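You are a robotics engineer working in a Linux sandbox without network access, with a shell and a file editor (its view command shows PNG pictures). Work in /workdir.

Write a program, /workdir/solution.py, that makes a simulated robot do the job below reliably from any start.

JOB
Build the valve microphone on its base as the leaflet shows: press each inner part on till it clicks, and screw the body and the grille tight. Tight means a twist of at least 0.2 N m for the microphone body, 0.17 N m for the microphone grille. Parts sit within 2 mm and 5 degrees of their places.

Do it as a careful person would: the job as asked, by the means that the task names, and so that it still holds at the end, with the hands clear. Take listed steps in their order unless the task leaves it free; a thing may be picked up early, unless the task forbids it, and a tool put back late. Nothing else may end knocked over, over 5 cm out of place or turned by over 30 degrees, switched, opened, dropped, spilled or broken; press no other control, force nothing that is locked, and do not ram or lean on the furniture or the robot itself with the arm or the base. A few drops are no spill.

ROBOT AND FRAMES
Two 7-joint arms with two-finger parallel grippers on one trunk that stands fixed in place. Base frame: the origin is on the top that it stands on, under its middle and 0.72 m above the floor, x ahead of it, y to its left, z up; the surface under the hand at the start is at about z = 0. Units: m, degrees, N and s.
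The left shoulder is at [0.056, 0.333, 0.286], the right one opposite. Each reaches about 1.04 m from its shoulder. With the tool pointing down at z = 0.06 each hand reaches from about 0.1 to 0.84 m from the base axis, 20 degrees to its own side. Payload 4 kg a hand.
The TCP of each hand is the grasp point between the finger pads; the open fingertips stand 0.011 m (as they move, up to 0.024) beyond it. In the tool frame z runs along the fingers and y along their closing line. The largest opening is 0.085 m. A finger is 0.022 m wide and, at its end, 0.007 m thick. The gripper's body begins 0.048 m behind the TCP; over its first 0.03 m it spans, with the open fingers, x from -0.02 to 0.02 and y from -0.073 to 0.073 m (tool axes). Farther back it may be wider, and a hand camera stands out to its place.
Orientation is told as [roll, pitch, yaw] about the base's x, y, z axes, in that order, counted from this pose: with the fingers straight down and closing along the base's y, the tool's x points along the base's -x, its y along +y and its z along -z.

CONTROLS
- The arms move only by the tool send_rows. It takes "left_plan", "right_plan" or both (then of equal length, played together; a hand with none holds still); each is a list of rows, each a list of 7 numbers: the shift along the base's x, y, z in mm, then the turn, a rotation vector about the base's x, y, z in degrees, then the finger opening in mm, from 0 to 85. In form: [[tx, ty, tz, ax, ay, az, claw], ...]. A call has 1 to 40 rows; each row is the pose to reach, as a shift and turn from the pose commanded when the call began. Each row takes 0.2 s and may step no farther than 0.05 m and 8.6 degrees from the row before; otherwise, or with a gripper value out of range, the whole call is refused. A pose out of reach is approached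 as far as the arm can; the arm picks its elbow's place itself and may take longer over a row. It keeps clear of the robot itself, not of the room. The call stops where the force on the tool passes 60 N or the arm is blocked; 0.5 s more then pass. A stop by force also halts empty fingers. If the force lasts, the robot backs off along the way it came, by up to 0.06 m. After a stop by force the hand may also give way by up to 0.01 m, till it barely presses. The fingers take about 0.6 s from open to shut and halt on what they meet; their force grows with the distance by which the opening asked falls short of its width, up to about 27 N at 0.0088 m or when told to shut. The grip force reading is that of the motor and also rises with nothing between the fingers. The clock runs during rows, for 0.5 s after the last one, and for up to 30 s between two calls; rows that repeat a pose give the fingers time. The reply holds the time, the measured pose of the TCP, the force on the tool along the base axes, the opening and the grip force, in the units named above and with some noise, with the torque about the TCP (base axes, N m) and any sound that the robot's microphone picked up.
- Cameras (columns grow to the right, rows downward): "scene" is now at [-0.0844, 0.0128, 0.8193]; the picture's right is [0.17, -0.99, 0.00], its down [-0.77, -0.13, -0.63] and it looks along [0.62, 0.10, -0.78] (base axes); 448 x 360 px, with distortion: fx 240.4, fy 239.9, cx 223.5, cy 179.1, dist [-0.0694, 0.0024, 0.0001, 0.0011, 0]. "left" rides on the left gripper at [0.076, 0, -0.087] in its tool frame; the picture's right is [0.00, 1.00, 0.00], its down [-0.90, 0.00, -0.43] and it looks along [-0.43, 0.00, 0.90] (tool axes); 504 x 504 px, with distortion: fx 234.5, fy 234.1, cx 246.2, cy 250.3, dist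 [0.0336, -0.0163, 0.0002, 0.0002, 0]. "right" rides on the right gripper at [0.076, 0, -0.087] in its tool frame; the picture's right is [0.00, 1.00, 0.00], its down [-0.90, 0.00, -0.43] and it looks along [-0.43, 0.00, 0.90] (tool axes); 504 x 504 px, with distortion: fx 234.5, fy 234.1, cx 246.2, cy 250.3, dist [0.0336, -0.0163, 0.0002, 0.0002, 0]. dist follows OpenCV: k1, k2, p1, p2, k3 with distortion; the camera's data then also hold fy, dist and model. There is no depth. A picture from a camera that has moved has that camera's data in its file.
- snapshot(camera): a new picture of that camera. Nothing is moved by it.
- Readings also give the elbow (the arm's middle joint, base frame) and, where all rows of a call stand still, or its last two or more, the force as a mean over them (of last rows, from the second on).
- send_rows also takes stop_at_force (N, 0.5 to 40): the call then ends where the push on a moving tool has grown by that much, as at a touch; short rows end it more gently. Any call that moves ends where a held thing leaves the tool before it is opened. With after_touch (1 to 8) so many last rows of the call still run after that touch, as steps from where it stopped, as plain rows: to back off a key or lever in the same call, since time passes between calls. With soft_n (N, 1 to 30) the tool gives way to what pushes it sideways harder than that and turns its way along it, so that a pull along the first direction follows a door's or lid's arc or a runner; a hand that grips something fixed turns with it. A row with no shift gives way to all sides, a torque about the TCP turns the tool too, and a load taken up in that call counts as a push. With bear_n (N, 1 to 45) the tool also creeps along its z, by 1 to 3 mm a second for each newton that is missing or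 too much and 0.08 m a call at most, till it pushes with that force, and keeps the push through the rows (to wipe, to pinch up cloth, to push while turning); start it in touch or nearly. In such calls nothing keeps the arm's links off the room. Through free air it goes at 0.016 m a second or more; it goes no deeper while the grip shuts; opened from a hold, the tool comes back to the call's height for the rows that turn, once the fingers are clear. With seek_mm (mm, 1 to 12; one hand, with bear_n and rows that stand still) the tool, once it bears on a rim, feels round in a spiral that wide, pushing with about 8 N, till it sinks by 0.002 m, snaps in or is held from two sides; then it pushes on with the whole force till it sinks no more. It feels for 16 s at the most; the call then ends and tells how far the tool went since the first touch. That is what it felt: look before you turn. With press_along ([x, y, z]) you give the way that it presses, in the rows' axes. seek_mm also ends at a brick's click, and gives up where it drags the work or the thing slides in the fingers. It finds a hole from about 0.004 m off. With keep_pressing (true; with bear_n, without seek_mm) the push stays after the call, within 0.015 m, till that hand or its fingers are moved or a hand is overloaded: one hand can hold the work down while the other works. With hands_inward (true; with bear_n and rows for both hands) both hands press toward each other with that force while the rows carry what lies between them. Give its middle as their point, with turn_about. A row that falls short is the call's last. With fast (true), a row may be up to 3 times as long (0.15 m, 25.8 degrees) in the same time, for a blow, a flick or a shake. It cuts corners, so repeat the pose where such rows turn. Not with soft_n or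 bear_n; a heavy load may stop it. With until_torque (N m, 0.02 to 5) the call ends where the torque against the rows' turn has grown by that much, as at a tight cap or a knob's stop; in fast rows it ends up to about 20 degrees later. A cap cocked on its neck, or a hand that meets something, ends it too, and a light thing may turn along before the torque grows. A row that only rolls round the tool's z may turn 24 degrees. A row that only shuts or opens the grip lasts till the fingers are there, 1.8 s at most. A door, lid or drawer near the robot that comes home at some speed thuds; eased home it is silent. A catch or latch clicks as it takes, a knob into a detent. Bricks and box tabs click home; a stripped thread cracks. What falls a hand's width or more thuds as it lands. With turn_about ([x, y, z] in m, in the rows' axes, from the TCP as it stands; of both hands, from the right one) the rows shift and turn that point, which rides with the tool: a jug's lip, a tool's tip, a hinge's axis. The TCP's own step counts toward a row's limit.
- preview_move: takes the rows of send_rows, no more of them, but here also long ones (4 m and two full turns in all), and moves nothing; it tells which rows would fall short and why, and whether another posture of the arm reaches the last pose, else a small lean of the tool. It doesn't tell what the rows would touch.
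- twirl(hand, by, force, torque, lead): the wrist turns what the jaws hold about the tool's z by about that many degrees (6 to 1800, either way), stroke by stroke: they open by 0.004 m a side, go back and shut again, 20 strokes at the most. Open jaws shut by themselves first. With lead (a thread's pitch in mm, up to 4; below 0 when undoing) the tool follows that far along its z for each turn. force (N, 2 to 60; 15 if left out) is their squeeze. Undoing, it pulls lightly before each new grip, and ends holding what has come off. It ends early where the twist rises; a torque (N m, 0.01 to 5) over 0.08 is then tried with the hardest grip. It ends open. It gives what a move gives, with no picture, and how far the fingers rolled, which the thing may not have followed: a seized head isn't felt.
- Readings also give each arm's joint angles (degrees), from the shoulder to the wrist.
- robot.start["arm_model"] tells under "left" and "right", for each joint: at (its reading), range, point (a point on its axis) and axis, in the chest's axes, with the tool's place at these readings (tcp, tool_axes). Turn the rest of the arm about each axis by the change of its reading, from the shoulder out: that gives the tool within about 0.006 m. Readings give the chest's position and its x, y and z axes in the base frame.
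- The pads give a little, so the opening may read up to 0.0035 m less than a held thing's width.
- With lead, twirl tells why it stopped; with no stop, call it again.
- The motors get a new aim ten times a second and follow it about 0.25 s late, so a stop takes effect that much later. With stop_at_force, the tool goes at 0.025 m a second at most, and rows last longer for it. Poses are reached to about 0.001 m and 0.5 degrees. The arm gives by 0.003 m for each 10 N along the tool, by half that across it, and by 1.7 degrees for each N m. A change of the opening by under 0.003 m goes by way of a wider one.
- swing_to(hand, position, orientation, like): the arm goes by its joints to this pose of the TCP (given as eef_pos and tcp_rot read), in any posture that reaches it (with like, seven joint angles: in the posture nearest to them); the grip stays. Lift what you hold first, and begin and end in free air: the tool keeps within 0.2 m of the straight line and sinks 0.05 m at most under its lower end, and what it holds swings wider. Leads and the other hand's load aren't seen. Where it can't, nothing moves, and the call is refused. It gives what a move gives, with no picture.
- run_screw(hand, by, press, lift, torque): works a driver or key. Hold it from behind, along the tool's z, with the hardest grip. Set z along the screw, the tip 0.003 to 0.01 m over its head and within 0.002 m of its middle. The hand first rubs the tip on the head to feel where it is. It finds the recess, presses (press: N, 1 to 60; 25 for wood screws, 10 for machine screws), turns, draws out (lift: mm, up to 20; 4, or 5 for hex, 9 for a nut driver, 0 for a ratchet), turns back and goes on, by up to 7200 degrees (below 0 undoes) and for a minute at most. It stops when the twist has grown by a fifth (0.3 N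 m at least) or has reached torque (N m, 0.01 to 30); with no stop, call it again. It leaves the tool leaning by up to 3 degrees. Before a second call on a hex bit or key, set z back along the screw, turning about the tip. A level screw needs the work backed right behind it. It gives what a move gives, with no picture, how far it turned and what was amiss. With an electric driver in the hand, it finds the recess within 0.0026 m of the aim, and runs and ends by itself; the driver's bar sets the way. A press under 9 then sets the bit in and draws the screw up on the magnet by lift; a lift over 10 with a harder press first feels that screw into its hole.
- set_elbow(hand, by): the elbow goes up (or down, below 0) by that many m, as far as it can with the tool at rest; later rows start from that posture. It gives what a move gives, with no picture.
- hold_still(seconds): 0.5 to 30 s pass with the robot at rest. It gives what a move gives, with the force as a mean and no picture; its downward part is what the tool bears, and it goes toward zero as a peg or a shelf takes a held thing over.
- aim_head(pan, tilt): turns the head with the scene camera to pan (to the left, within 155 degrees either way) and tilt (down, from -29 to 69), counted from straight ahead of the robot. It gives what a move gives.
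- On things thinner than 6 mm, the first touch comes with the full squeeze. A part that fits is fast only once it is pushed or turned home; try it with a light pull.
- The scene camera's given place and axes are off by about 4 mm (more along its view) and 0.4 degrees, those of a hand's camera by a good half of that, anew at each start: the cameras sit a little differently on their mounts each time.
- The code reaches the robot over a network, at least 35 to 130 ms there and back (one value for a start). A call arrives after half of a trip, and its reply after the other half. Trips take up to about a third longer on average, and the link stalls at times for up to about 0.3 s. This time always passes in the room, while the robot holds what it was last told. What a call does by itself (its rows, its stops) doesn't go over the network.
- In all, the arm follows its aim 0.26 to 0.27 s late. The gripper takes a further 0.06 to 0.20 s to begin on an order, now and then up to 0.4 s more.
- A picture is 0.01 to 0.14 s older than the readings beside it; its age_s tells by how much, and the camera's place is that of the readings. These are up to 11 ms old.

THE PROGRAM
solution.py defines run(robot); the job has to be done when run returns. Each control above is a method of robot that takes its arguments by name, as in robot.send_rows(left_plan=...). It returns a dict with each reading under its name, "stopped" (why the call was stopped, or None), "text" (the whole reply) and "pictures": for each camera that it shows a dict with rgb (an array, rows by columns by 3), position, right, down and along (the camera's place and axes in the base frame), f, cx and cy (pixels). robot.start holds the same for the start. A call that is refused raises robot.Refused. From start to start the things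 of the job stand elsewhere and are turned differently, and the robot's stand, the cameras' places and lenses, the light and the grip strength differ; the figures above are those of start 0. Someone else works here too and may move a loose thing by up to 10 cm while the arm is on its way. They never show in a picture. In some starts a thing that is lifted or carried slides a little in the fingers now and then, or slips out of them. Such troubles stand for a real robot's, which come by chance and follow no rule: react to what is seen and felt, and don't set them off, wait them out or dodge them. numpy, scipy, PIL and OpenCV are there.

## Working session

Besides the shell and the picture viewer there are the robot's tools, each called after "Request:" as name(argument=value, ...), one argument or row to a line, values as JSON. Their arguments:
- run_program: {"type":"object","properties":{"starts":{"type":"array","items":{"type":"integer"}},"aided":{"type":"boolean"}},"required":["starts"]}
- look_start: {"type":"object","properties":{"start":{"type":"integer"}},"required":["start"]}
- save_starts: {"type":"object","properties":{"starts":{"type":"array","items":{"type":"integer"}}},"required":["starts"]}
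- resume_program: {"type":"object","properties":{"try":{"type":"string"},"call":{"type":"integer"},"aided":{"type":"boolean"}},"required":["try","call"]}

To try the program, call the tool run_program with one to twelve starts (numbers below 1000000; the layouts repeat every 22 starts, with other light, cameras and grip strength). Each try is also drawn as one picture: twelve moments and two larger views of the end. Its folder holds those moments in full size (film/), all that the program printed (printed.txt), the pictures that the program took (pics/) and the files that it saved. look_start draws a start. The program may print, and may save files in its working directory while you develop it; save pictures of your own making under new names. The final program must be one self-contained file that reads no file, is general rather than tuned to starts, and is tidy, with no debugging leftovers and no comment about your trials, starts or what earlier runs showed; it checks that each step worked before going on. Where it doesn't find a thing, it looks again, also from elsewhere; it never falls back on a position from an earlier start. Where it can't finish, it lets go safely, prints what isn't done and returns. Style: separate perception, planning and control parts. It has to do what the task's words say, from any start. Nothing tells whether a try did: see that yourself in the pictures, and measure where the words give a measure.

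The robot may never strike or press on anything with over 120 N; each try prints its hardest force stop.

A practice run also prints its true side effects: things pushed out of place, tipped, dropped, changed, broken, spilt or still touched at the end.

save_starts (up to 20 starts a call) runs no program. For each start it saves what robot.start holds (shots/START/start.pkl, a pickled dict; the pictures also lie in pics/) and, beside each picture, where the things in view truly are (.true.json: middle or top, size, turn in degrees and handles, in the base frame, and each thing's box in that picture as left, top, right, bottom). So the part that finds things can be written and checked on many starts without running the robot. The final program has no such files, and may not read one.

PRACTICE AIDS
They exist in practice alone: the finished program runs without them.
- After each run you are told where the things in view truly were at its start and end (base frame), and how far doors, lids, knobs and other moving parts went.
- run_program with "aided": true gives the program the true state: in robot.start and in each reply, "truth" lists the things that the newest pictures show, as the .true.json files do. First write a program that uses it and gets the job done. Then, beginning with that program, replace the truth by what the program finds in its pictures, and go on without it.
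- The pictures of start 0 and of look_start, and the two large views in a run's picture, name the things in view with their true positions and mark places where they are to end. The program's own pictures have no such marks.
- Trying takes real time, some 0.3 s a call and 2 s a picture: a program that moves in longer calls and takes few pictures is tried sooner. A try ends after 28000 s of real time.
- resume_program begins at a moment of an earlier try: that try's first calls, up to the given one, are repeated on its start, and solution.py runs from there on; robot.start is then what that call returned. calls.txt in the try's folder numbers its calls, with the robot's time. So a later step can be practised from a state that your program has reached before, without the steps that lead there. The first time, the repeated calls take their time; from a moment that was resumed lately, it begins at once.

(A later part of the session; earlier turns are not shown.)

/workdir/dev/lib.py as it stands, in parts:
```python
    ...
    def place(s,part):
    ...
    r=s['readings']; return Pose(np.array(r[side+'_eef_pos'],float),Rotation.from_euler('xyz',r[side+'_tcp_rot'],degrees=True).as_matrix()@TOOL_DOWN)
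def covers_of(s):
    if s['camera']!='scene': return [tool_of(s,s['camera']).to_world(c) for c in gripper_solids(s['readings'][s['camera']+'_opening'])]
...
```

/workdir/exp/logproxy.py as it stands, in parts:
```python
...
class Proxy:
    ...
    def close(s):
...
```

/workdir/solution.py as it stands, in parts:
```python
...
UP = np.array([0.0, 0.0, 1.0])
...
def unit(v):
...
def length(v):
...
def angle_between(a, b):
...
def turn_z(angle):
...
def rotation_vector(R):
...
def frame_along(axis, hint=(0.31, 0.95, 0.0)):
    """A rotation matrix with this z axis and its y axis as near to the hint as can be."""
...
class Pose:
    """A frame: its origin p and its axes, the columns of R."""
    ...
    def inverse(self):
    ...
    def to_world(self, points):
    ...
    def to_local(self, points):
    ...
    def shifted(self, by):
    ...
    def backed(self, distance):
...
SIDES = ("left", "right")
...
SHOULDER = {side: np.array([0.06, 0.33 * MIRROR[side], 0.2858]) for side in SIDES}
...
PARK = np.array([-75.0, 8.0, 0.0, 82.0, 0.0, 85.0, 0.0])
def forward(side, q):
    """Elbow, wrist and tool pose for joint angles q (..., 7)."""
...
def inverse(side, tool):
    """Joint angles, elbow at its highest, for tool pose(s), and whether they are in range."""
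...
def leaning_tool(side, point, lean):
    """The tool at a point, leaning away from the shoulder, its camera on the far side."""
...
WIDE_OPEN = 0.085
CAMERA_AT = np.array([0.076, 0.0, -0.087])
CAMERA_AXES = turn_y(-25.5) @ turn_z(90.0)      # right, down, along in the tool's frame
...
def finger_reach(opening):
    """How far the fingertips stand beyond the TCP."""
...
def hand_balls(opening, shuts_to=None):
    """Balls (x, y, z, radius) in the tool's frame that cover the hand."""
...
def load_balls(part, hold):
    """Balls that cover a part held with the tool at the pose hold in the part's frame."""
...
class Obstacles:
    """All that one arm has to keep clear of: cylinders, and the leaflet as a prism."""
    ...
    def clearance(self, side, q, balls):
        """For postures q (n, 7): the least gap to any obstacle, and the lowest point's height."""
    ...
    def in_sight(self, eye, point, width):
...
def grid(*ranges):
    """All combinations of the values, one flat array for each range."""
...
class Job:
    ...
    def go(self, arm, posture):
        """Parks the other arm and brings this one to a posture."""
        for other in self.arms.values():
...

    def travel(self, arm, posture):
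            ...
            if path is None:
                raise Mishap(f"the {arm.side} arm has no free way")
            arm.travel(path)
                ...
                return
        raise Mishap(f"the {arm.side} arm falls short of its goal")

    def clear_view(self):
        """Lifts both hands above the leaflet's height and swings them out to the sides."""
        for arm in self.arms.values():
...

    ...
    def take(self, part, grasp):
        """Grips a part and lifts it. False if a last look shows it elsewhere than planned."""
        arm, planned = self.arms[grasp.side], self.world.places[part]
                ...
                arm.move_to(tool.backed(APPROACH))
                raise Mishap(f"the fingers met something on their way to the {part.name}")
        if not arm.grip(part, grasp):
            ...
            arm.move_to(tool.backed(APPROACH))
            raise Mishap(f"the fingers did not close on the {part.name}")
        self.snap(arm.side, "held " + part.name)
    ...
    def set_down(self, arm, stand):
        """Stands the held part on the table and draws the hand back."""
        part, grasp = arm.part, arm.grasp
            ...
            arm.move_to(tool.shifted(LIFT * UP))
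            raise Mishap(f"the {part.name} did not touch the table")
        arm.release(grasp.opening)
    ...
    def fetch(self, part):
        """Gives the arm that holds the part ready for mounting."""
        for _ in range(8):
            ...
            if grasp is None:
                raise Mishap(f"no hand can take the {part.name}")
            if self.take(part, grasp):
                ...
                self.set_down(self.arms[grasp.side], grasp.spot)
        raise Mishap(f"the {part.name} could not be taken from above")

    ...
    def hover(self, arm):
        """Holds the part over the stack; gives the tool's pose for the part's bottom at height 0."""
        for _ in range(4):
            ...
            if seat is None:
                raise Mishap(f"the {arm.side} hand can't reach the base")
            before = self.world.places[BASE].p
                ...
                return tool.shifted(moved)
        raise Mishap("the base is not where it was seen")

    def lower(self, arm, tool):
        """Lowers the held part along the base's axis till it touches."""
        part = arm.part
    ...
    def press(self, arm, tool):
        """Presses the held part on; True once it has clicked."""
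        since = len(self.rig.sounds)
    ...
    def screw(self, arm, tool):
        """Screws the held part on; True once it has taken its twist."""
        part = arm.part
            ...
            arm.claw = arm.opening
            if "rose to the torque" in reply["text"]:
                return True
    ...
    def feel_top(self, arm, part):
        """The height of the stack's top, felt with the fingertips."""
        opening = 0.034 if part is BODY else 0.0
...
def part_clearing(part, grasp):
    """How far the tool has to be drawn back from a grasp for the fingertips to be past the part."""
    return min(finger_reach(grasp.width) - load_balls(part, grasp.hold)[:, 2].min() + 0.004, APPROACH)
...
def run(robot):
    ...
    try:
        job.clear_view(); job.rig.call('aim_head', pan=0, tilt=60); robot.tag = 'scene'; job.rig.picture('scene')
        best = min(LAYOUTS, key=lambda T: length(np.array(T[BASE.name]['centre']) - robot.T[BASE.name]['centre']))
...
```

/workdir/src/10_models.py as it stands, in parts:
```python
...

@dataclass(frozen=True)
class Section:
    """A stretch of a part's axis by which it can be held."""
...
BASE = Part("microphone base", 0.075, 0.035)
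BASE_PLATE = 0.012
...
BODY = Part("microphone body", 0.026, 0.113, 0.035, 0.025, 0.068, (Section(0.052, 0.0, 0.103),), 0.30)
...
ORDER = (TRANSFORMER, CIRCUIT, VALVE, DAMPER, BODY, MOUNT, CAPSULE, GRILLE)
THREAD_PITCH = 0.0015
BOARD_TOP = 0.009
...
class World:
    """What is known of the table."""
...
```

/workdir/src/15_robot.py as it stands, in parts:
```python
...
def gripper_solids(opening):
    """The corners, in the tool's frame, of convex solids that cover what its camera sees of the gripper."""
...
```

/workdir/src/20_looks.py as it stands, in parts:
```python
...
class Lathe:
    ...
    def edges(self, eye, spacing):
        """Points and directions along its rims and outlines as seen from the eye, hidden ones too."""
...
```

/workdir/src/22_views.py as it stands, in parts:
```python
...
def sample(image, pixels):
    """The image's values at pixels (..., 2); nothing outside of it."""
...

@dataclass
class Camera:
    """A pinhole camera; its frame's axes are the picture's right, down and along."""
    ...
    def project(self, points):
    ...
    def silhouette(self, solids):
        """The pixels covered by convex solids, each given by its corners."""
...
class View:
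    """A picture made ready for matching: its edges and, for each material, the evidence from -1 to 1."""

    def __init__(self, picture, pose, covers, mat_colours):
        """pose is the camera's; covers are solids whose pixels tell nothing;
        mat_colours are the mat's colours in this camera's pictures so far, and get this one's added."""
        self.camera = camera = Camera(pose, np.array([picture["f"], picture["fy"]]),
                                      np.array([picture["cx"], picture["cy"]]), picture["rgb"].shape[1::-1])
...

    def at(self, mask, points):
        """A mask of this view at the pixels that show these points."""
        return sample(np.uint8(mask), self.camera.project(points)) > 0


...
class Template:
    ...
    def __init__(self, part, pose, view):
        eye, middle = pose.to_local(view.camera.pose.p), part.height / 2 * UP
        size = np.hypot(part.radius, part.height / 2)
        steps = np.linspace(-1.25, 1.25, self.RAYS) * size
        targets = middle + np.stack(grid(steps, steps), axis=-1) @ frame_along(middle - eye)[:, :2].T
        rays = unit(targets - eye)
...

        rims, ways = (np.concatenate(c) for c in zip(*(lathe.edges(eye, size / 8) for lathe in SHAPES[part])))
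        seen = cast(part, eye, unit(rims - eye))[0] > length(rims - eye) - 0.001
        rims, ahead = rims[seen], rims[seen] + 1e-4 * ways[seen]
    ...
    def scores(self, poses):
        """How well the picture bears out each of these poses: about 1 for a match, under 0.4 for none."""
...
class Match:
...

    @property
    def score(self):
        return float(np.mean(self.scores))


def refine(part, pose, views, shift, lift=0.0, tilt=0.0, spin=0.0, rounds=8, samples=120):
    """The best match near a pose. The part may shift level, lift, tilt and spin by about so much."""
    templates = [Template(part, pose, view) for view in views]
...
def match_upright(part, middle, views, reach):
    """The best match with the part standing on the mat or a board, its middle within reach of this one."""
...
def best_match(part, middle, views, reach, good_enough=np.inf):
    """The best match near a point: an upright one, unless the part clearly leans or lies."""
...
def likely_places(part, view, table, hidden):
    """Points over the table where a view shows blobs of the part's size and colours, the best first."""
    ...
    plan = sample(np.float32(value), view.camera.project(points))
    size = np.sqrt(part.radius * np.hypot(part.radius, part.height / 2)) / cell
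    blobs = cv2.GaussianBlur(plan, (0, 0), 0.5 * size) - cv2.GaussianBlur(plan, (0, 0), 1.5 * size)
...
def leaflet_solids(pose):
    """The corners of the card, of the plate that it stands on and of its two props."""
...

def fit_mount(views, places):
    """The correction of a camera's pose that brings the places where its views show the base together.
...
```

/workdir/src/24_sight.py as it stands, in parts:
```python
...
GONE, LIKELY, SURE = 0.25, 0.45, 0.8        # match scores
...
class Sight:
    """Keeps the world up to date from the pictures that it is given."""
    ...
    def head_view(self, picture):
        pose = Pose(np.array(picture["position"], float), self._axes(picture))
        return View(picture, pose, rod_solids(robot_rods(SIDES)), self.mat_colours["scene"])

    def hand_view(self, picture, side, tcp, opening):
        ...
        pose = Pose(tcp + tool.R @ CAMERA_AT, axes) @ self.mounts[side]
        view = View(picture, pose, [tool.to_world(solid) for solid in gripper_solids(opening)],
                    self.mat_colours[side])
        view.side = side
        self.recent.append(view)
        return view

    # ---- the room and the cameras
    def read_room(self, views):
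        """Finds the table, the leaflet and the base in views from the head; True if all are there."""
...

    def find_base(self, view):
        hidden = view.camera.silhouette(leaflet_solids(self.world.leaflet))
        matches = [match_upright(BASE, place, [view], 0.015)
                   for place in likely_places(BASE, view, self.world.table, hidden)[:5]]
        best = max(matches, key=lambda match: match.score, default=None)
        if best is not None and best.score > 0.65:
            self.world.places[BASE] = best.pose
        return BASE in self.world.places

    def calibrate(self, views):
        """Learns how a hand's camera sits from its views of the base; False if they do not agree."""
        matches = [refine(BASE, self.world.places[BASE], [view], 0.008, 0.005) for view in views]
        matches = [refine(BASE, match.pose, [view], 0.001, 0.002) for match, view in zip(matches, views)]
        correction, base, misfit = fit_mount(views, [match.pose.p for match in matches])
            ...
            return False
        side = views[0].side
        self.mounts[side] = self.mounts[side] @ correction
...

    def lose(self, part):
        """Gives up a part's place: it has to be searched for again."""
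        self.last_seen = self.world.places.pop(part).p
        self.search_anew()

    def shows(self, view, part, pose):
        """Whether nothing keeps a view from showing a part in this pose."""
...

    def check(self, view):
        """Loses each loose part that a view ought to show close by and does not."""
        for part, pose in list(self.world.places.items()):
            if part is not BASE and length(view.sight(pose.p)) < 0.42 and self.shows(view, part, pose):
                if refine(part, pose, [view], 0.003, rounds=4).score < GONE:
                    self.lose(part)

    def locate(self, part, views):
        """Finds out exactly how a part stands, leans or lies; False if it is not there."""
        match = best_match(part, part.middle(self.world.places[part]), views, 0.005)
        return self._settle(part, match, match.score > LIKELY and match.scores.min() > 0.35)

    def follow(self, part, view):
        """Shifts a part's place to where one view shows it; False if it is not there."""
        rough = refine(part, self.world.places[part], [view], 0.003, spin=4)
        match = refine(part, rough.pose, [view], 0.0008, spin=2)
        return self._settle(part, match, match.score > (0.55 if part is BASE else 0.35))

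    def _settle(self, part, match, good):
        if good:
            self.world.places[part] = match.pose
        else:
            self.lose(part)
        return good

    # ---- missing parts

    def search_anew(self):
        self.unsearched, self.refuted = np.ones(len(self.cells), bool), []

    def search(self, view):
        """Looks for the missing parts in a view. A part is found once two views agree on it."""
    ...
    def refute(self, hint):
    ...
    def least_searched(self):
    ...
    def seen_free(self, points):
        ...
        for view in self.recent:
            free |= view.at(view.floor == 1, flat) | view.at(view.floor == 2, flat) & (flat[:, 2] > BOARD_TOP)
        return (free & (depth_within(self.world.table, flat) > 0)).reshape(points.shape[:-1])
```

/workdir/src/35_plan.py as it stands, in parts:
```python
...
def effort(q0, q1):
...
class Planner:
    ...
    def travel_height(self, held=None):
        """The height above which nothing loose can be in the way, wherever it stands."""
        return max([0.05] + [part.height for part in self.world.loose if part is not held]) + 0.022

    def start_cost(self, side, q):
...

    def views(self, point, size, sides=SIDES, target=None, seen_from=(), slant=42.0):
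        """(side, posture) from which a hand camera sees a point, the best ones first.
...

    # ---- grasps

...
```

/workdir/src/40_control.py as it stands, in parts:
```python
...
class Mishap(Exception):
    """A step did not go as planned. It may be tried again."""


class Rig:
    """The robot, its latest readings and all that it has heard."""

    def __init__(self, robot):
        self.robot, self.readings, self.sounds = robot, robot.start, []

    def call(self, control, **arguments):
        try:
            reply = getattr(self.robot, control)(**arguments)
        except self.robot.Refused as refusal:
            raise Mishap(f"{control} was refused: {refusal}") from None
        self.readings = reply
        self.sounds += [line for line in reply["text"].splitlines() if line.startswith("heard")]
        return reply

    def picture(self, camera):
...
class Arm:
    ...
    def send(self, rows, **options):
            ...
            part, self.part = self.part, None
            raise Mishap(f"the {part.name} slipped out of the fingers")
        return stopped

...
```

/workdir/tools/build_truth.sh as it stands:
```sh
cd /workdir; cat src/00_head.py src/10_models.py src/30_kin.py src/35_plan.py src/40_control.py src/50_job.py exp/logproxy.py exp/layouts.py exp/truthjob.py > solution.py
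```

```bash
cd /workdir && python3 - <<'E'
p='src/22_views.py'; s=open(p).read()
s=s.replace('''    def at(self, mask, points):
        """A mask of this view at the pixels that show these points."""
        return sample(np.uint8(mask), self.camera.project(points)) > 0
''','''    def at(self, image, points):
        """An image of this view at the pixels that show these points, or else at its border."""
        pixels = np.clip(self.camera.project(points) + 0.5, 0, np.array(self.camera.size) - 1).astype(int)
        return image[pixels[..., 1], pixels[..., 0]]
''')
s=s.replace('''    def __init__(self, picture, pose, covers, mat_colours):
        """pose is the camera's; covers are solids whose pixels tell nothing;
        mat_colours are the mat's colours in this camera's pictures so far, and get this one's added."""
''','''    def __init__(self, picture, side, pose, covers, mat_colours):
        """side and pose are the camera's; covers are solids whose pixels tell nothing;
        mat_colours are the mat's colours in this camera's pictures so far, and get this one's added."""
        self.side = side
''')
s=s.replace('''def fit_mount(views, places):''','''def match_base(view, table, leaflet):
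    """The base anywhere in a view; None if it shows none."""
    places = likely_places(BASE, view, table, view.camera.silhouette(leaflet_solids(leaflet)))
    matches = [match_upright(BASE, place, [view], 0.015) for place in places[:5]]
    return max((match for match in matches if match.score > 0.65), key=lambda match: match.score, default=None)


def fit_mount(views, places):''')
open(p,'w').write(s)

p='src/10_models.py'; s=open(p).read()
s=s.replace("@dataclass(frozen=True)\nclass Part:","@dataclass(frozen=True, eq=False)\nclass Part:")
open(p,'w').write(s)

p='src/24_sight.py'; s=open(p).read()
s=s.replace("@dataclass\nclass Hint","@dataclass(eq=False)\nclass Hint")
s=s.replace('''View(picture, pose, rod_solids''','''View(picture, "scene", pose, rod_solids''')
s=s.replace('''        view = View(picture, pose, [tool.to_world(solid) for solid in gripper_solids(opening)],
                    self.mat_colours[side])
        view.side = side
        self.recent.append(view)
        return view
''','''        covers = [tool.to_world(solid) for solid in gripper_solids(opening)]
        self.recent.append(View(picture, side, pose, covers, self.mat_colours[side]))
        return self.recent[-1]
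''')
i=s.index("    def find_base"); j=s.index("        side = views[0].side")
s=s[:i]+'''    def find_base(self, view):
        match = match_base(view, self.world.table, self.world.leaflet)
        if match is not None:
            self.world.places[BASE] = match.pose
        return match is not None

    def calibrate(self, views, places):
        """Learns how a hand's camera sits from its views of the base; False if they do not agree."""
        matches = [refine(BASE, place, [view], 0.002, 0.005, rounds=12) for view, place in zip(views, places)]
        correction, base, misfit = fit_mount(views, [match.pose.p for match in matches])
        if misfit > 0.001:
            return False
'''+s[j:]
s=s.replace('''            free |= view.at(view.floor == 1, flat) | view.at(view.floor == 2, flat) & (flat[:, 2] > BOARD_TOP)
''','''            labels = view.at(view.labels, flat)
            free |= (labels == MATERIALS.index("mat")) | (labels == MATERIALS.index("wood")) & (flat[:, 2] > BOARD_TOP)
''')
open(p,'w').write(s)

p='src/35_plan.py'; s=open(p).read()
s=s.replace('''        return max([0.05] + [part.height for part in self.world.loose if part is not held]) + 0.022
''','''        heights = [0.05] + [part.height for part in self.world.loose if part is not held]
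        if held is not None or BASE in self.world.missing:
            heights.append(self.world.stack_top - 0.01)
        return max(heights) + 0.022
''')
i=s.index("    def views("); j=s.index("    # ---- grasps")
s=s[:i]+'''    def views(self, point, size, sides=SIDES, target=None, seen_from=(), slant=42.0, distance=0.21, roll=None):
        """(side, posture) from which a hand camera sees a ball of some size, the best ones first.

        The line of sight is to have this slant and length, and to differ from the directions seen_from.
        """
        leans, rolls, right, down, distances = grid(
            (-25, 0, 20, 40, 60), (-130, -85, -40, 0, 40, 85, 130), (-0.55, 0.0, 0.55),
            (-0.55, -0.3, -0.1), (0.21, 0.25, 0.30, 0.38, 0.46))
        rays = unit(np.stack([right, down, np.ones_like(down)], axis=-1)) @ CAMERA_AXES.T
        in_frame = np.arctan(np.maximum(np.abs(right), np.abs(down))) + np.arcsin(size / distances) < 0.74
        choices = []
        for side in sides:
            R = leaning_tool(side, point, leans).R @ turn_z(rolls)
            sight = -(R @ rays[..., None])[..., 0]
            eye = point + distances[:, None] * sight
            q, ok = comfortable(side, Pose(eye - R @ CAMERA_AT, R))
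            cost = (0.25 * self.start_cost(side, q) + 14 * np.abs(distances - distance) + np.abs(q[:, 4]) / 60
                    + 0.6 * np.hypot(right, down + 0.25) + np.abs(angle_between(sight, UP) - slant) / 12)
            if roll is not None:
                cost += np.abs(rolls - roll) / 12
            for direction in seen_from:
                cost += np.maximum(50 - angle_between(sight, direction), 0) / 6
            choices += [(cost[i], side, q[i], eye[i]) for i in np.flatnonzero(ok & in_frame)]
        choices.sort(key=lambda choice: choice[0])
        everything = {side: Obstacles(self.world, side) for side in sides}
        others = {side: Obstacles(self.world, side, without=(target,)) for side in sides}
        balls = hand_balls(WIDE_OPEN)
        for width in (min(size, 0.03), 0.003):
            for _, side, q, eye in choices[:1200]:
                if others[side].in_sight(eye, point, width):
                    gap, low = everything[side].clearance(side, q[None], balls)
                    if gap[0] > 0.03 and low[0] > self.travel_height():
                        yield side, q

'''+s[j:]
open(p,'w').write(s)

p='src/10_models.py'; s=open(p).read()
s=s.replace('''    @property
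    def grip_width(self):''','''    @property
    def size(self):
        """The radius of the ball that holds it."""
        return float(np.hypot(self.radius, self.height / 2))

    @property
    def grip_width(self):''')
open(p,'w').write(s)
p='src/22_views.py'; s=open(p).read()
s=s.replace('''        size = np.hypot(part.radius, part.height / 2)
        steps = np.linspace(-1.25, 1.25, self.RAYS) * size
''','''        steps = np.linspace(-1.25, 1.25, self.RAYS) * part.size
''')
s=s.replace('''        rims, ways = (np.concatenate(c) for c in zip(*(lathe.edges(eye, size / 8) for lathe in SHAPES[part])))
''','''        rims, ways = map(np.concatenate, zip(*(lathe.edges(eye, part.size / 8) for lathe in SHAPES[part])))
''')
s=s.replace("np.sqrt(part.radius * np.hypot(part.radius, part.height / 2))","np.sqrt(part.radius * part.size)")
open(p,'w').write(s)
E
cat > src/50_job.py <<'E'


# =====================================================================================
# Control: the job
# =====================================================================================

HEAD_POSES = ((0, 59), (30, 52), (-30, 52), (0, 40), (70, 62), (-70, 62))       # pan, tilt
ATTEMPTS = 6


class Job:
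    def __init__(self, robot):
        self.rig, self.world = Rig(robot), World()
        self.arms = {side: Arm(self.rig, side) for side in SIDES}
        self.sight = Sight(self.world)
        self.planner = Planner(self.world, lambda: {side: arm.posture for side, arm in self.arms.items()},
                               self.sight.seen_free)
        self.failed_grasps = []     # (side, the tool's axes) that did not work on the present part

    # ---- getting about

    def go(self, arm, posture):
        """Parks the other arm and brings this one to a posture."""
        other = self.arms[OTHER[arm.side]]
        if effort(other.posture, PARK) > 0.3:
            self.travel(other, PARK)
        self.travel(arm, posture)

    def travel(self, arm, posture):
        goal = forward(arm.side, posture)[2]
        for _ in range(3):
            path = self.planner.path(arm.side, arm.posture, posture, arm.balls(), arm.part)
            if path is None:
                raise NoWay(f"the {arm.side} arm has no free way")
            arm.travel(path)
            if length(arm.pose.p - goal.p) < 0.008 and length(rotation_vector(arm.pose.R @ goal.R.T)) < 3:
                return
        raise NoWay(f"the {arm.side} arm falls short of its goal")

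    def clear_view(self):
        """Lifts both hands above the leaflet's height and swings them out to the sides."""
        for arm in self.arms.values():
            arm.move_to(arm.pose.shifted(max(0.40 - arm.pose.p[2], 0.0) * UP))
        for arm in self.arms.values():
            try:
                arm.swing(PARK)
            except Mishap:
                arm.swing(np.r_[(arm.posture[0] + PARK[0]) / 2, PARK[1:]])
                arm.swing(PARK)

    # ---- looking

    def view(self, arm):
        """A new view from a hand."""
        if arm.part is not None:
            self.world.places[arm.part] = arm.load_pose
        return self.sight.hand_view(self.rig.picture(arm.side), arm.side, arm.pose.p, arm.opening)

    def view_of(self, point, size, **wishes):
        """Takes a hand to where its camera sees a point; gives its view, or None if no hand gets there."""
        for side, posture in itertools.islice(self.planner.views(point, size, **wishes), 0, 25, 6):
            arm = self.arms[side]
            if arm.part is None:
                arm.claw = WIDE_OPEN
            try:
                self.go(arm, posture)
            except NoWay:
                continue
            return self.view(arm)
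        return None

    def survey(self):
        """Finds the table, the leaflet and the base from the head, and calibrates the hands' cameras."""
        self.clear_view()
        views = []
        for pan, tilt in HEAD_POSES:
            self.rig.call("aim_head", pan=pan, tilt=tilt)
            views.append(self.sight.head_view(self.rig.picture("scene")))
            if self.sight.read_room(views):
                break
        else:
            raise Mishap("the table with the leaflet and the base is not to be seen")
        for side in sorted(SIDES, key=lambda side: -length(SHOULDER[side] - self.world.places[BASE].p)):
            if not any(self.calibrate(side) for _ in range(3)):
                raise Mishap(f"the {side} camera could not be calibrated on the base")

    def calibrate(self, side):
        views, places = [], []
        for roll in (-85, 0, 85):
            view = self.view_of(self.world.places[BASE].p + BASE_PLATE * UP, BASE.size, sides=(side,),
                                target=BASE, slant=18, distance=0.28, roll=roll)
            if view is None or not self.sight.find_base(view):
                return False
            views.append(view)
            places.append(self.world.places[BASE])
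        if not self.sight.calibrate(views, places):
            return False
        for view in views:
            self.sight.search(view)
        return True

    def find(self, wanted, slant=25):
        """Looks over the table till these parts are found; False if no place is left to look at."""
        while any(part in self.world.missing for part in wanted):
            hint = max(self.sight.hints, key=lambda hint: hint.match.score, default=None)
            if hint is not None:
                view = self.view_of(hint.middle, hint.part.size, seen_from=[hint.view.sight(hint.middle)],
                                    slant=35, distance=0.3)
            else:
                point = self.sight.least_searched()
                if point is None:
                    return False
                view = self.view_of(point, 0.03, slant=slant, distance=0.42)
            if view is not None:
                self.sight.search(view)
            self.sight.refute(hint)
        return True

    def insist_on(self, part):
        """Finds a part, going over the table a second time from other directions if need be."""
        if not self.find([part]):
            self.sight.search_anew()
            if not self.find([part], slant=50):
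                raise Hopeless(f"the {part.name} is not to be found")

    def examine(self, part):
        """Looks at a part from two sides, or three if it leans; False if it is not where it was."""
        views = []
        for slant in (42, 42, 20):
            middle = part.middle(self.world.places[part])
            view = self.view_of(middle, part.size, target=part, slant=slant,
                                seen_from=[view.sight(middle) for view in views])
            if view is None:
                raise Mishap(f"no hand can look at the {part.name}")
            views.append(view)
            if not self.sight.check(view) or len(views) > 1 and not self.sight.locate(part, views):
                return False
            if len(views) > 1 and self.world.places[part].tilt < 4:
                break
        return True

    def measure(self, part, arm):
        """Brings a part's place up to date from where the hand is; False if anything has gone."""
        view = self.view(arm)
        return self.sight.check(view) and self.sight.follow(part, view)

    def measure_base(self, arm):
        if not self.sight.follow(BASE, self.view(arm)):
            self.insist_on(BASE)

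    # ---- taking and setting down

    def take(self, part, grasp):
        """Grips a part and lifts it. False if a last look shows it elsewhere than planned."""
        arm, planned = self.arms[grasp.side], self.world.places[part]
        arm.claw = grasp.opening
        self.go(arm, inverse(arm.side, (planned @ grasp.hold).backed(APPROACH))[0])
        if not self.measure(part, arm) or length(self.world.places[part].p - planned.p) > 0.004:
            return False
        pose = self.world.places[part]
        tool = pose @ grasp.hold
        clearing = part_clearing(part, grasp)
        arm.move_to(tool.backed(clearing + 0.008), 0.025)
        if not self.measure(part, arm) or length(self.world.places[part].p - pose.p) > 0.003:
            arm.move_to(tool.backed(APPROACH))
            return False
        for back in (clearing / 2, 0.0):
            if arm.feel_to(tool.backed(back), 0.004):
                arm.move_to(tool.backed(APPROACH))
                raise Mishap(f"the fingers met something on their way to the {part.name}")
        if not arm.grip(part, grasp):
            arm.release(grasp.opening)
            arm.move_to(tool.backed(APPROACH))
            raise Mishap(f"the fingers did not close on the {part.name}")
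        miss = arm.pose.to_local(tool.p) * [1.0, 0.0, 1.0]
        grasp.hold = grasp.hold.shifted(-grasp.hold.R @ miss)
        arm.move_to(arm.pose.shifted(LIFT * UP), 0.012)
        return True

    def set_down(self, arm, stand):
        """Stands the held part on the table and draws the hand back."""
        part, grasp = arm.part, arm.grasp
        tool = stand @ grasp.hold
        self.go(arm, inverse(arm.side, tool.shifted(LIFT * UP))[0])
        arm.move_to(tool.shifted(0.014 * UP))
        if not arm.feel_to(tool.shifted(-0.008 * UP), 0.0015, 2.0):
            arm.move_to(tool.shifted(LIFT * UP))
            raise Mishap(f"the {part.name} did not touch the table")
        arm.release(grasp.opening)
        self.world.places[part] = stand
        arm.move_to(arm.pose.backed(APPROACH), 0.02)

    def fetch(self, part):
        """Gives the arm that holds the part ready for mounting."""
        for _ in range(8):
            self.find(self.world.missing)
            self.insist_on(part)
            if not self.examine(part):
                continue
            grasp = self.planner.grasp(part, self.failed_grasps)
            if grasp is None:
                raise Mishap(f"no hand can take the {part.name}")
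            self.failed_grasps.append((grasp.side, (self.world.places[part] @ grasp.hold).R))
            taken = self.take(part, grasp)
            self.failed_grasps.pop()
            if taken and grasp.spot is None:
                return self.arms[grasp.side]
            if taken:
                self.set_down(self.arms[grasp.side], grasp.spot)
        raise Mishap(f"the {part.name} could not be taken from above")

    # ---- mounting

    def hover(self, arm):
        """Holds the part over the stack; gives the tool's pose for the part's bottom at height 0."""
        for _ in range(4):
            seat = self.planner.mounting_turn(arm.side, arm.part, arm.grasp.hold)
            if seat is None:
                raise Mishap(f"the {arm.side} hand can't reach the base")
            before = self.world.places[BASE].p
            tool = Pose(before, seat.R) @ arm.grasp.hold
            self.go(arm, inverse(arm.side, tool.shifted((self.world.stack_top + HOVER) * UP))[0])
            self.measure_base(arm)
            moved = self.world.places[BASE].p - before
            if length(moved) < 0.008 and length((arm.pose.p - tool.p)[:2]) < 0.008:
                return tool.shifted(moved)
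        raise Mishap("the base is not where it was seen")

    def lower(self, arm, tool):
        """Lowers the held part along the base's axis till it touches."""
        part = arm.part
        bottom = arm.grasp.hold.inverse().p
        start, near = self.world.stack_top + HOVER, part.entry + 0.011
        heights = np.linspace(start, near, 2 + int((start - near) / 0.035))[1:]
        for height in (*heights, part.entry + 0.007, part.entry + 0.003, part.seat - 0.006):
            step = 0.005 if height >= near else 0.002
            if arm.feel_to(tool.shifted(height * UP), step, point=bottom):
                return

    def lift_off(self, arm):
        """Lifts the held part straight up till it is over the stack."""
        arm.move_to(arm.pose.shifted(max(self.world.stack_top + HOVER - arm.load_pose.p[2], 0.0) * UP), 0.01)

    def press(self, arm, tool):
        """Presses the held part on; True once it has clicked."""
        since = len(self.rig.sounds)
        for spiral in (4, 7):
            self.lower(arm, tool)
            if not self.rig.heard("snap", since):
                arm.stay(6, bear_n=18, seek_mm=spiral)
            if self.rig.heard("snap", since):
                return True
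            self.lift_off(arm)
            tool = self.hover(arm)
        return False

    def screw(self, arm, tool):
        """Screws the held part on; True once it has taken its twist."""
        part = arm.part
        self.lower(arm, tool)
        arm.stay(3, bear_n=6)
        arm.part = None
        del self.world.places[part]
        for by in (180, 720, 720, 720, 720):
            reply = self.rig.call("twirl", hand=arm.side, by=by, force=20, torque=part.torque,
                                  lead=THREAD_PITCH * 1000)
            arm.claw = arm.opening
            if "rose to the torque" in reply["text"]:
                return True
            base = self.world.places[BASE]
            match = refine(BASE, base, [self.view(arm)], 0.002)
            if match.score > 0.55:
                self.world.places[BASE] = base = match.pose
            centred = Pose(base.p + arm.pose.p[2] * UP, frame_along(-UP, arm.pose.R[:, 1]))
            if length(centred.p - arm.pose.p) > 0.0008:
                arm.move_to(arm.steered(centred, np.zeros(3)))
        return False

    def feel_top(self, arm, part):
        """The height of the stack's top, felt with the fingertips."""
        opening = 0.034 if part is BODY else 0.0
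        over = Pose(self.world.places[BASE].p + (part.top + finger_reach(opening)) * UP,
                    frame_along(-UP, arm.pose.R[:, 1]))
        arm.set_opening(opening)
        arm.move_to(over.shifted(0.015 * UP))
        arm.feel_to(over.shifted(-0.005 * UP))
        height = arm.pose.p[2] - finger_reach(opening)
        arm.move_to(over.shifted(0.03 * UP))
        return height

    def mount(self, arm):
        """Presses or screws the held part on, lets go and checks that it sits at its height."""
        part, tool = arm.part, self.hover(arm)
        done = self.screw(arm, tool) if part.torque else self.press(arm, tool)
        if not done and not part.torque:
            raise Mishap(f"the {part.name} did not click")
        arm.release(part.grip_width + 0.016)
        arm.move_to(arm.pose.shifted((part.top + 0.045 - arm.pose.p[2]) * UP), 0.02)
        self.world.places.pop(part, None)
        self.world.mounted.append(part)
        excess = self.feel_top(arm, part) - part.top
        if not done or abs(excess) > 0.002:
            self.world.mounted.remove(part)
            raise Hopeless(f"the {part.name} is not home: its top is {excess * 1000:.1f} mm off")

    def put_away(self, arm):
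        """Stands the part that an arm holds on a bare spot of the table."""
        stand = self.planner.standing_place(arm.part, arm.grasp, self.planner.free_spots(arm.part, (arm.side,)))
        if stand is None:
            raise Hopeless(f"there is no place to set the {arm.part.name} down")
        self.set_down(arm, stand)

    def install(self, part):
        self.failed_grasps = []
        for _ in range(ATTEMPTS):
            try:
                for arm in self.arms.values():
                    if arm.part is not None:
                        self.put_away(arm)
                return self.mount(self.fetch(part))
            except Mishap as mishap:
                print(f"Trying again: {mishap}.")
                if isinstance(mishap, Dropped):
                    self.sight.lose(part, mishap.place)
        raise Hopeless(f"the {part.name} could not be mounted")

    def finish(self):
        """Sets down whatever is still held and takes the hands away."""
        for arm in self.arms.values():
            try:
                if arm.part is not None:
                    self.put_away(arm)
                self.travel(arm, PARK)
            except (Mishap, Hopeless) as trouble:
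                print(f"While clearing up: {trouble}.")


def part_clearing(part, grasp):
    """How far the tool has to be drawn back from a grasp for the fingertips to be past the part."""
    return min(finger_reach(grasp.width) - load_balls(part, grasp.hold)[:, 2].min() + 0.004, APPROACH)


def run(robot):
    cv2.setNumThreads(1)
    job = Job(robot)
    try:
        job.survey()
        for part in ORDER:
            job.install(part)
    except (Mishap, Hopeless) as trouble:
        print(f"Giving up: {trouble}.")
    job.finish()
    left = ", ".join(part.name for part in job.world.loose)
    print(f"Not mounted: {left}." if left else "The microphone is built.")
E
python3 - <<'E'
p='/workdir/src/40_control.py'; s=open(p).read()
s=s.replace('''    """A step did not go as planned. It may be tried again."""
''','''    """A step did not go as planned. It may be tried again."""


class NoWay(Mishap):
    """An arm can't get to where it was to go."""


class Dropped(Mishap):
    """A part has left the fingers."""

    def __init__(self, part, place):
        super().__init__(f"the {part.name} slipped out of the fingers")
        self.place = place


class Hopeless(Exception):
    """The job can't be finished."""
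''')
s=s.replace('''            raise Mishap(f"the {part.name} slipped out of the fingers")
''','''            raise Dropped(part, self.pose.p * [1.0, 1.0, 0.0])
''')
open(p,'w').write(s)
p='/workdir/src/24_sight.py'; s=open(p).read()
s=s.replace('''    def lose(self, part):
        """Gives up a part's place: it has to be searched for again."""
        self.last_seen = self.world.places.pop(part).p
        self.search_anew()
''','''    def lose(self, part, place):
        """Gives up a part's pose: it has to be searched for again, beginning at this place."""
        self.world.places.pop(part, None)
        self.last_seen = place
        self.search_anew()
''')
i=s.index("    def check(self, view):"); j=s.index("    # ---- missing parts")
s=s[:i]+'''    def check(self, view):
        """Whether a view shows all the loose parts near it in their places. Others are searched for."""
        gone = [(part, pose) for part, pose in self.world.places.items()
                if part is not BASE and length(view.sight(pose.p)) < 0.42 and self.shows(view, part, pose)
                and refine(part, pose, [view], 0.003, rounds=4).score < GONE]
        for part, pose in gone:
            self.lose(part, pose.p)
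        if gone:
            self.search(view)
        return not gone

    def locate(self, part, views):
        """Finds out exactly how a part stands, leans or lies; False if it is not there."""
        match = best_match(part, part.middle(self.world.places[part]), views, 0.005)
        return self._settle(part, match, views[-1], match.score > LIKELY and match.scores.min() > 0.35)

    def follow(self, part, view):
        """Shifts a part's place to where one view shows it; False if it is not there."""
        rough = refine(part, self.world.places[part], [view], 0.003, spin=4)
        match = refine(part, rough.pose, [view], 0.0008, spin=2)
        return self._settle(part, match, view, match.score > (0.55 if part is BASE else 0.35))

    def _settle(self, part, match, view, good):
        if good:
            self.world.places[part] = match.pose
        else:
            self.lose(part, match.pose.p)
            self.search(view)
        return good

'''+s[j:]
open(p,'w').write(s)
E
sed -i 's/^def covers_of(s):/def mkview(s,mount=None,mats=None):\n    p=pic(s); pose=Pose(p["position"],Sight._axes(p))@(mount or EYE); return View(p,s["camera"],pose,covers_of(s),[] if mats is None else mats)\ndef covers_of(s):/' dev/lib.py
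cat > exp/harness.py <<'E'
ALL = (BASE,) + ORDER
def _short(part): return part.name.split()[-1]
def _instrument(job, robot):
    say = robot.say
    def err(part, pose):
        t = robot.T.get(part.name)
        if t is None: return 'p=%s tilt %.0f' % (np.round(part.middle(pose), 4).tolist(), pose.tilt)
        return 'err=%s tilt %.0f/%d' % (np.round((part.middle(pose) - t['centre']) * 1000, 1).tolist(), pose.tilt, t['tilt'])
    def wrap_(obj, name, before=None, after=None):
        f = getattr(obj, name)
        def g(*a, **k):
            if before: before(*a, **k)
            t0 = _time.process_time(); r = f(*a, **k)
            if after: after(r, _time.process_time() - t0, *a, **k)
            return r
        setattr(obj, name, g)
    s, w = job.sight, job.world
    def tag(t): robot.tag = t
    wrap_(job, 'install', lambda part: say('======', part.name, robot.T.get(part.name)))
    wrap_(job, 'calibrate', lambda side: tag('look microphone base'), lambda r, t, side: say('calibrated', side, r, np.round(s.mounts[side].p * 1000, 1).tolist(), np.round(rotation_vector(s.mounts[side].R), 2).tolist(), err(BASE, w.places[BASE])))
    wrap_(job, 'find', lambda *a, **k: tag('search'))
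    wrap_(job, 'examine', lambda part: tag('look ' + part.name))
    wrap_(job, 'measure', lambda part, arm: tag('pre ' + part.name))
    wrap_(job, 'measure_base', lambda arm: tag('base'))
    wrap_(job, 'survey', lambda: tag('scene'))
    wrap_(job, 'feel_top', None, lambda r, t, arm, part: say('TOP', _short(part), round((r - part.top) * 1000, 1)))
    wrap_(job, 'view', None, lambda r, t, arm: arm.part and say('held', _short(arm.part), err(arm.part, arm.load_pose)))
    wrap_(job.planner, 'grasp', None, lambda g, t, part, *a: say('grasp', g and (g.side, round(g.cost, 1), g.width, round(g.opening, 3), 'slant %.0f' % angle_between(g.hold.axis, -UP), g.spot and np.round(g.spot.p, 2).tolist()), '%.1fs' % t))
    wrap_(s, '_settle', lambda part, m, v, good: say('settle', _short(part), good, np.round(m.scores, 2).tolist(), err(part, m.pose)))
    wrap_(s, 'lose', lambda part, p: say('LOSE', _short(part), robot.T.get(part.name)))
    wrap_(s, '_try_hint', None, lambda r, t, h, v: say('  hint', _short(h.part), round(h.match.score, 2), 'FOUND ' + err(h.part, w.places[h.part]) if h.part in w.places else 'refuted ' + err(h.part, h.match.pose)))
    wrap_(s, 'search', None, lambda r, t, v: say('searched %.1fs' % t, 'missing', [_short(p) for p in w.missing], 'hints', [(_short(h.part), round(h.match.score, 2)) for h in s.hints], 'unsearched', int(s.unsearched.sum())))
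_Job, _run = Job, run
def run(robot):
    global Job, print
    robot = Proxy(robot); import builtins
    def print(*a): robot.say('PRINT', *a); builtins.print(*a)
    def Job(r):
        job = _Job(r); _instrument(job, robot); _tweak(job); return job
    try: _run(robot)
    except Exception as e:
        robot.say(_tb.format_exc()); builtins.print('CRASH', repr(e))
    robot.close()
def _tweak(job): pass
E
cat > tools/build.sh <<'E'
#!/bin/bash
# build.sh dev [extra] | final
cd /workdir
if [ "$1" = final ]; then cat src/*.py > solution.py; else cat src/*.py exp/logproxy.py exp/harness.py $2 > solution.py; fi
python3 -c "import ast;ast.parse(open('solution.py').read())" && python3 -m pyflakes solution.py 2>/dev/null; wc -l solution.py
E
chmod +x tools/build.sh; tools/build.sh dev
```

```text
2015 solution.py
```

Request:
run_program(
  starts=[89,91],
  aided=true,
)

```text
start 89: the program ran to its end; ended at 1983 s after 736 calls; force stops 0; side effects: none; picture: runs/013_start89/film.png
truly, at the start (base frame, m): microphone base middle [0.489, 0.2, 0.018], turned 112.0 degrees; output transformer middle [0.667, 0.131, 0.017], turned -173.0 degrees; round circuit board middle [0.748, 0.176, 0.019], turned -156.0 degrees; microphone valve middle [0.799, 0.278, 0.027], turned 128.0 degrees; valve damper middle [0.944, 0.135, 0.008], turned -37.0 degrees; microphone body middle [0.394, 0.049, 0.057], turned -35.0 degrees; capsule mount middle [0.264, 0.019, 0.011], turned -77.0 degrees; microphone capsule middle [0.31, 0.19, 0.024], turned -113.0 degrees; microphone grille middle [0.201, 0.281, 0.037], turned 111.0 degrees; microphone leaflet middle [0.609, -0.194, 0.133], turned 179.0 degrees; microphone shell board middle [0.219, 0.126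, 0.01], turned 180.0 degrees
truly, at the end (base frame, m): microphone base middle [0.489, 0.2, 0.018], turned 112.0 degrees; output transformer middle [0.489, 0.2, 0.042], turned -158.0 degrees; round circuit board middle [0.489, 0.2, 0.062], turned 174.0 degrees; microphone valve middle [0.489, 0.2, 0.091], turned 111.0 degrees; valve damper middle [0.489, 0.2, 0.114], turned -40.0 degrees; microphone body middle [0.394, 0.049, 0.057], turned -35.0 degrees; capsule mount middle [0.264, 0.019, 0.011], turned -77.0 degrees; microphone capsule middle [0.31, 0.19, 0.024], turned -113.0 degrees; microphone grille middle [0.201, 0.281, 0.037], turned 111.0 degrees
Trying again: no hand can take the microphone valve.
Trying again: the right arm was stopped: the hand fell short of its way.
Trying again: the right arm was stopped: the hand fell short of its way.
Trying again: the right arm was stopped: the hand fell short of its way.
Trying again: the right arm was stopped: the hand fell short of its way.
Giving up: the microphone body is not to be found.
While clearing up: the left arm falls short of its goal.
Not mounted: microphone body, capsule mount, microphone capsule, microphone grille.

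start 91: the program ran to its end; ended at 1199 s after 423 calls; force stops 0; side effects: none; picture: runs/013_start91/film.png
truly, at the start (base frame, m): microphone base middle [0.189, 0.127, 0.018], turned 25.0 degrees; round circuit board middle [0.311, 0.526, 0.01], turned 38.0 degrees; microphone valve middle [0.177, 0.315, 0.036], turned -105.0 degrees; valve damper middle [0.13, 0.272, 0.008], turned 161.0 degrees; microphone body middle [0.297, -0.253, 0.066], turned 39.0 degrees; capsule mount middle [0.076, -0.237, 0.011], turned 46.0 degrees; microphone capsule middle [0.143, -0.347, 0.024], turned 100.0 degrees; microphone grille middle [0.224, -0.037, 0.037], turned 171.0 degrees; microphone leaflet middle [0.547, 0.13, 0.133], turned -95.0 degrees; microphone insides board middle [0.22, 0.39, 0.009], turned -90.0 degrees; microphone shell board middle [0.213, -0.226, 0.01], turned -89.0 degrees
truly, at the end (base frame, m): microphone base middle [0.189, 0.127, 0.018], turned 25.0 degrees; round circuit board middle [0.189, 0.127, 0.062], turned 8.0 degrees; microphone valve middle [0.189, 0.127, 0.091], turned -136.0 degrees; valve damper middle [0.189, 0.127, 0.114], turned -140.0 degrees; microphone body middle [0.189, 0.127, 0.082], turned 69.0 degrees; microphone grille middle [0.189, 0.127, 0.166], turned -154.0 degrees
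The microphone is built.
```

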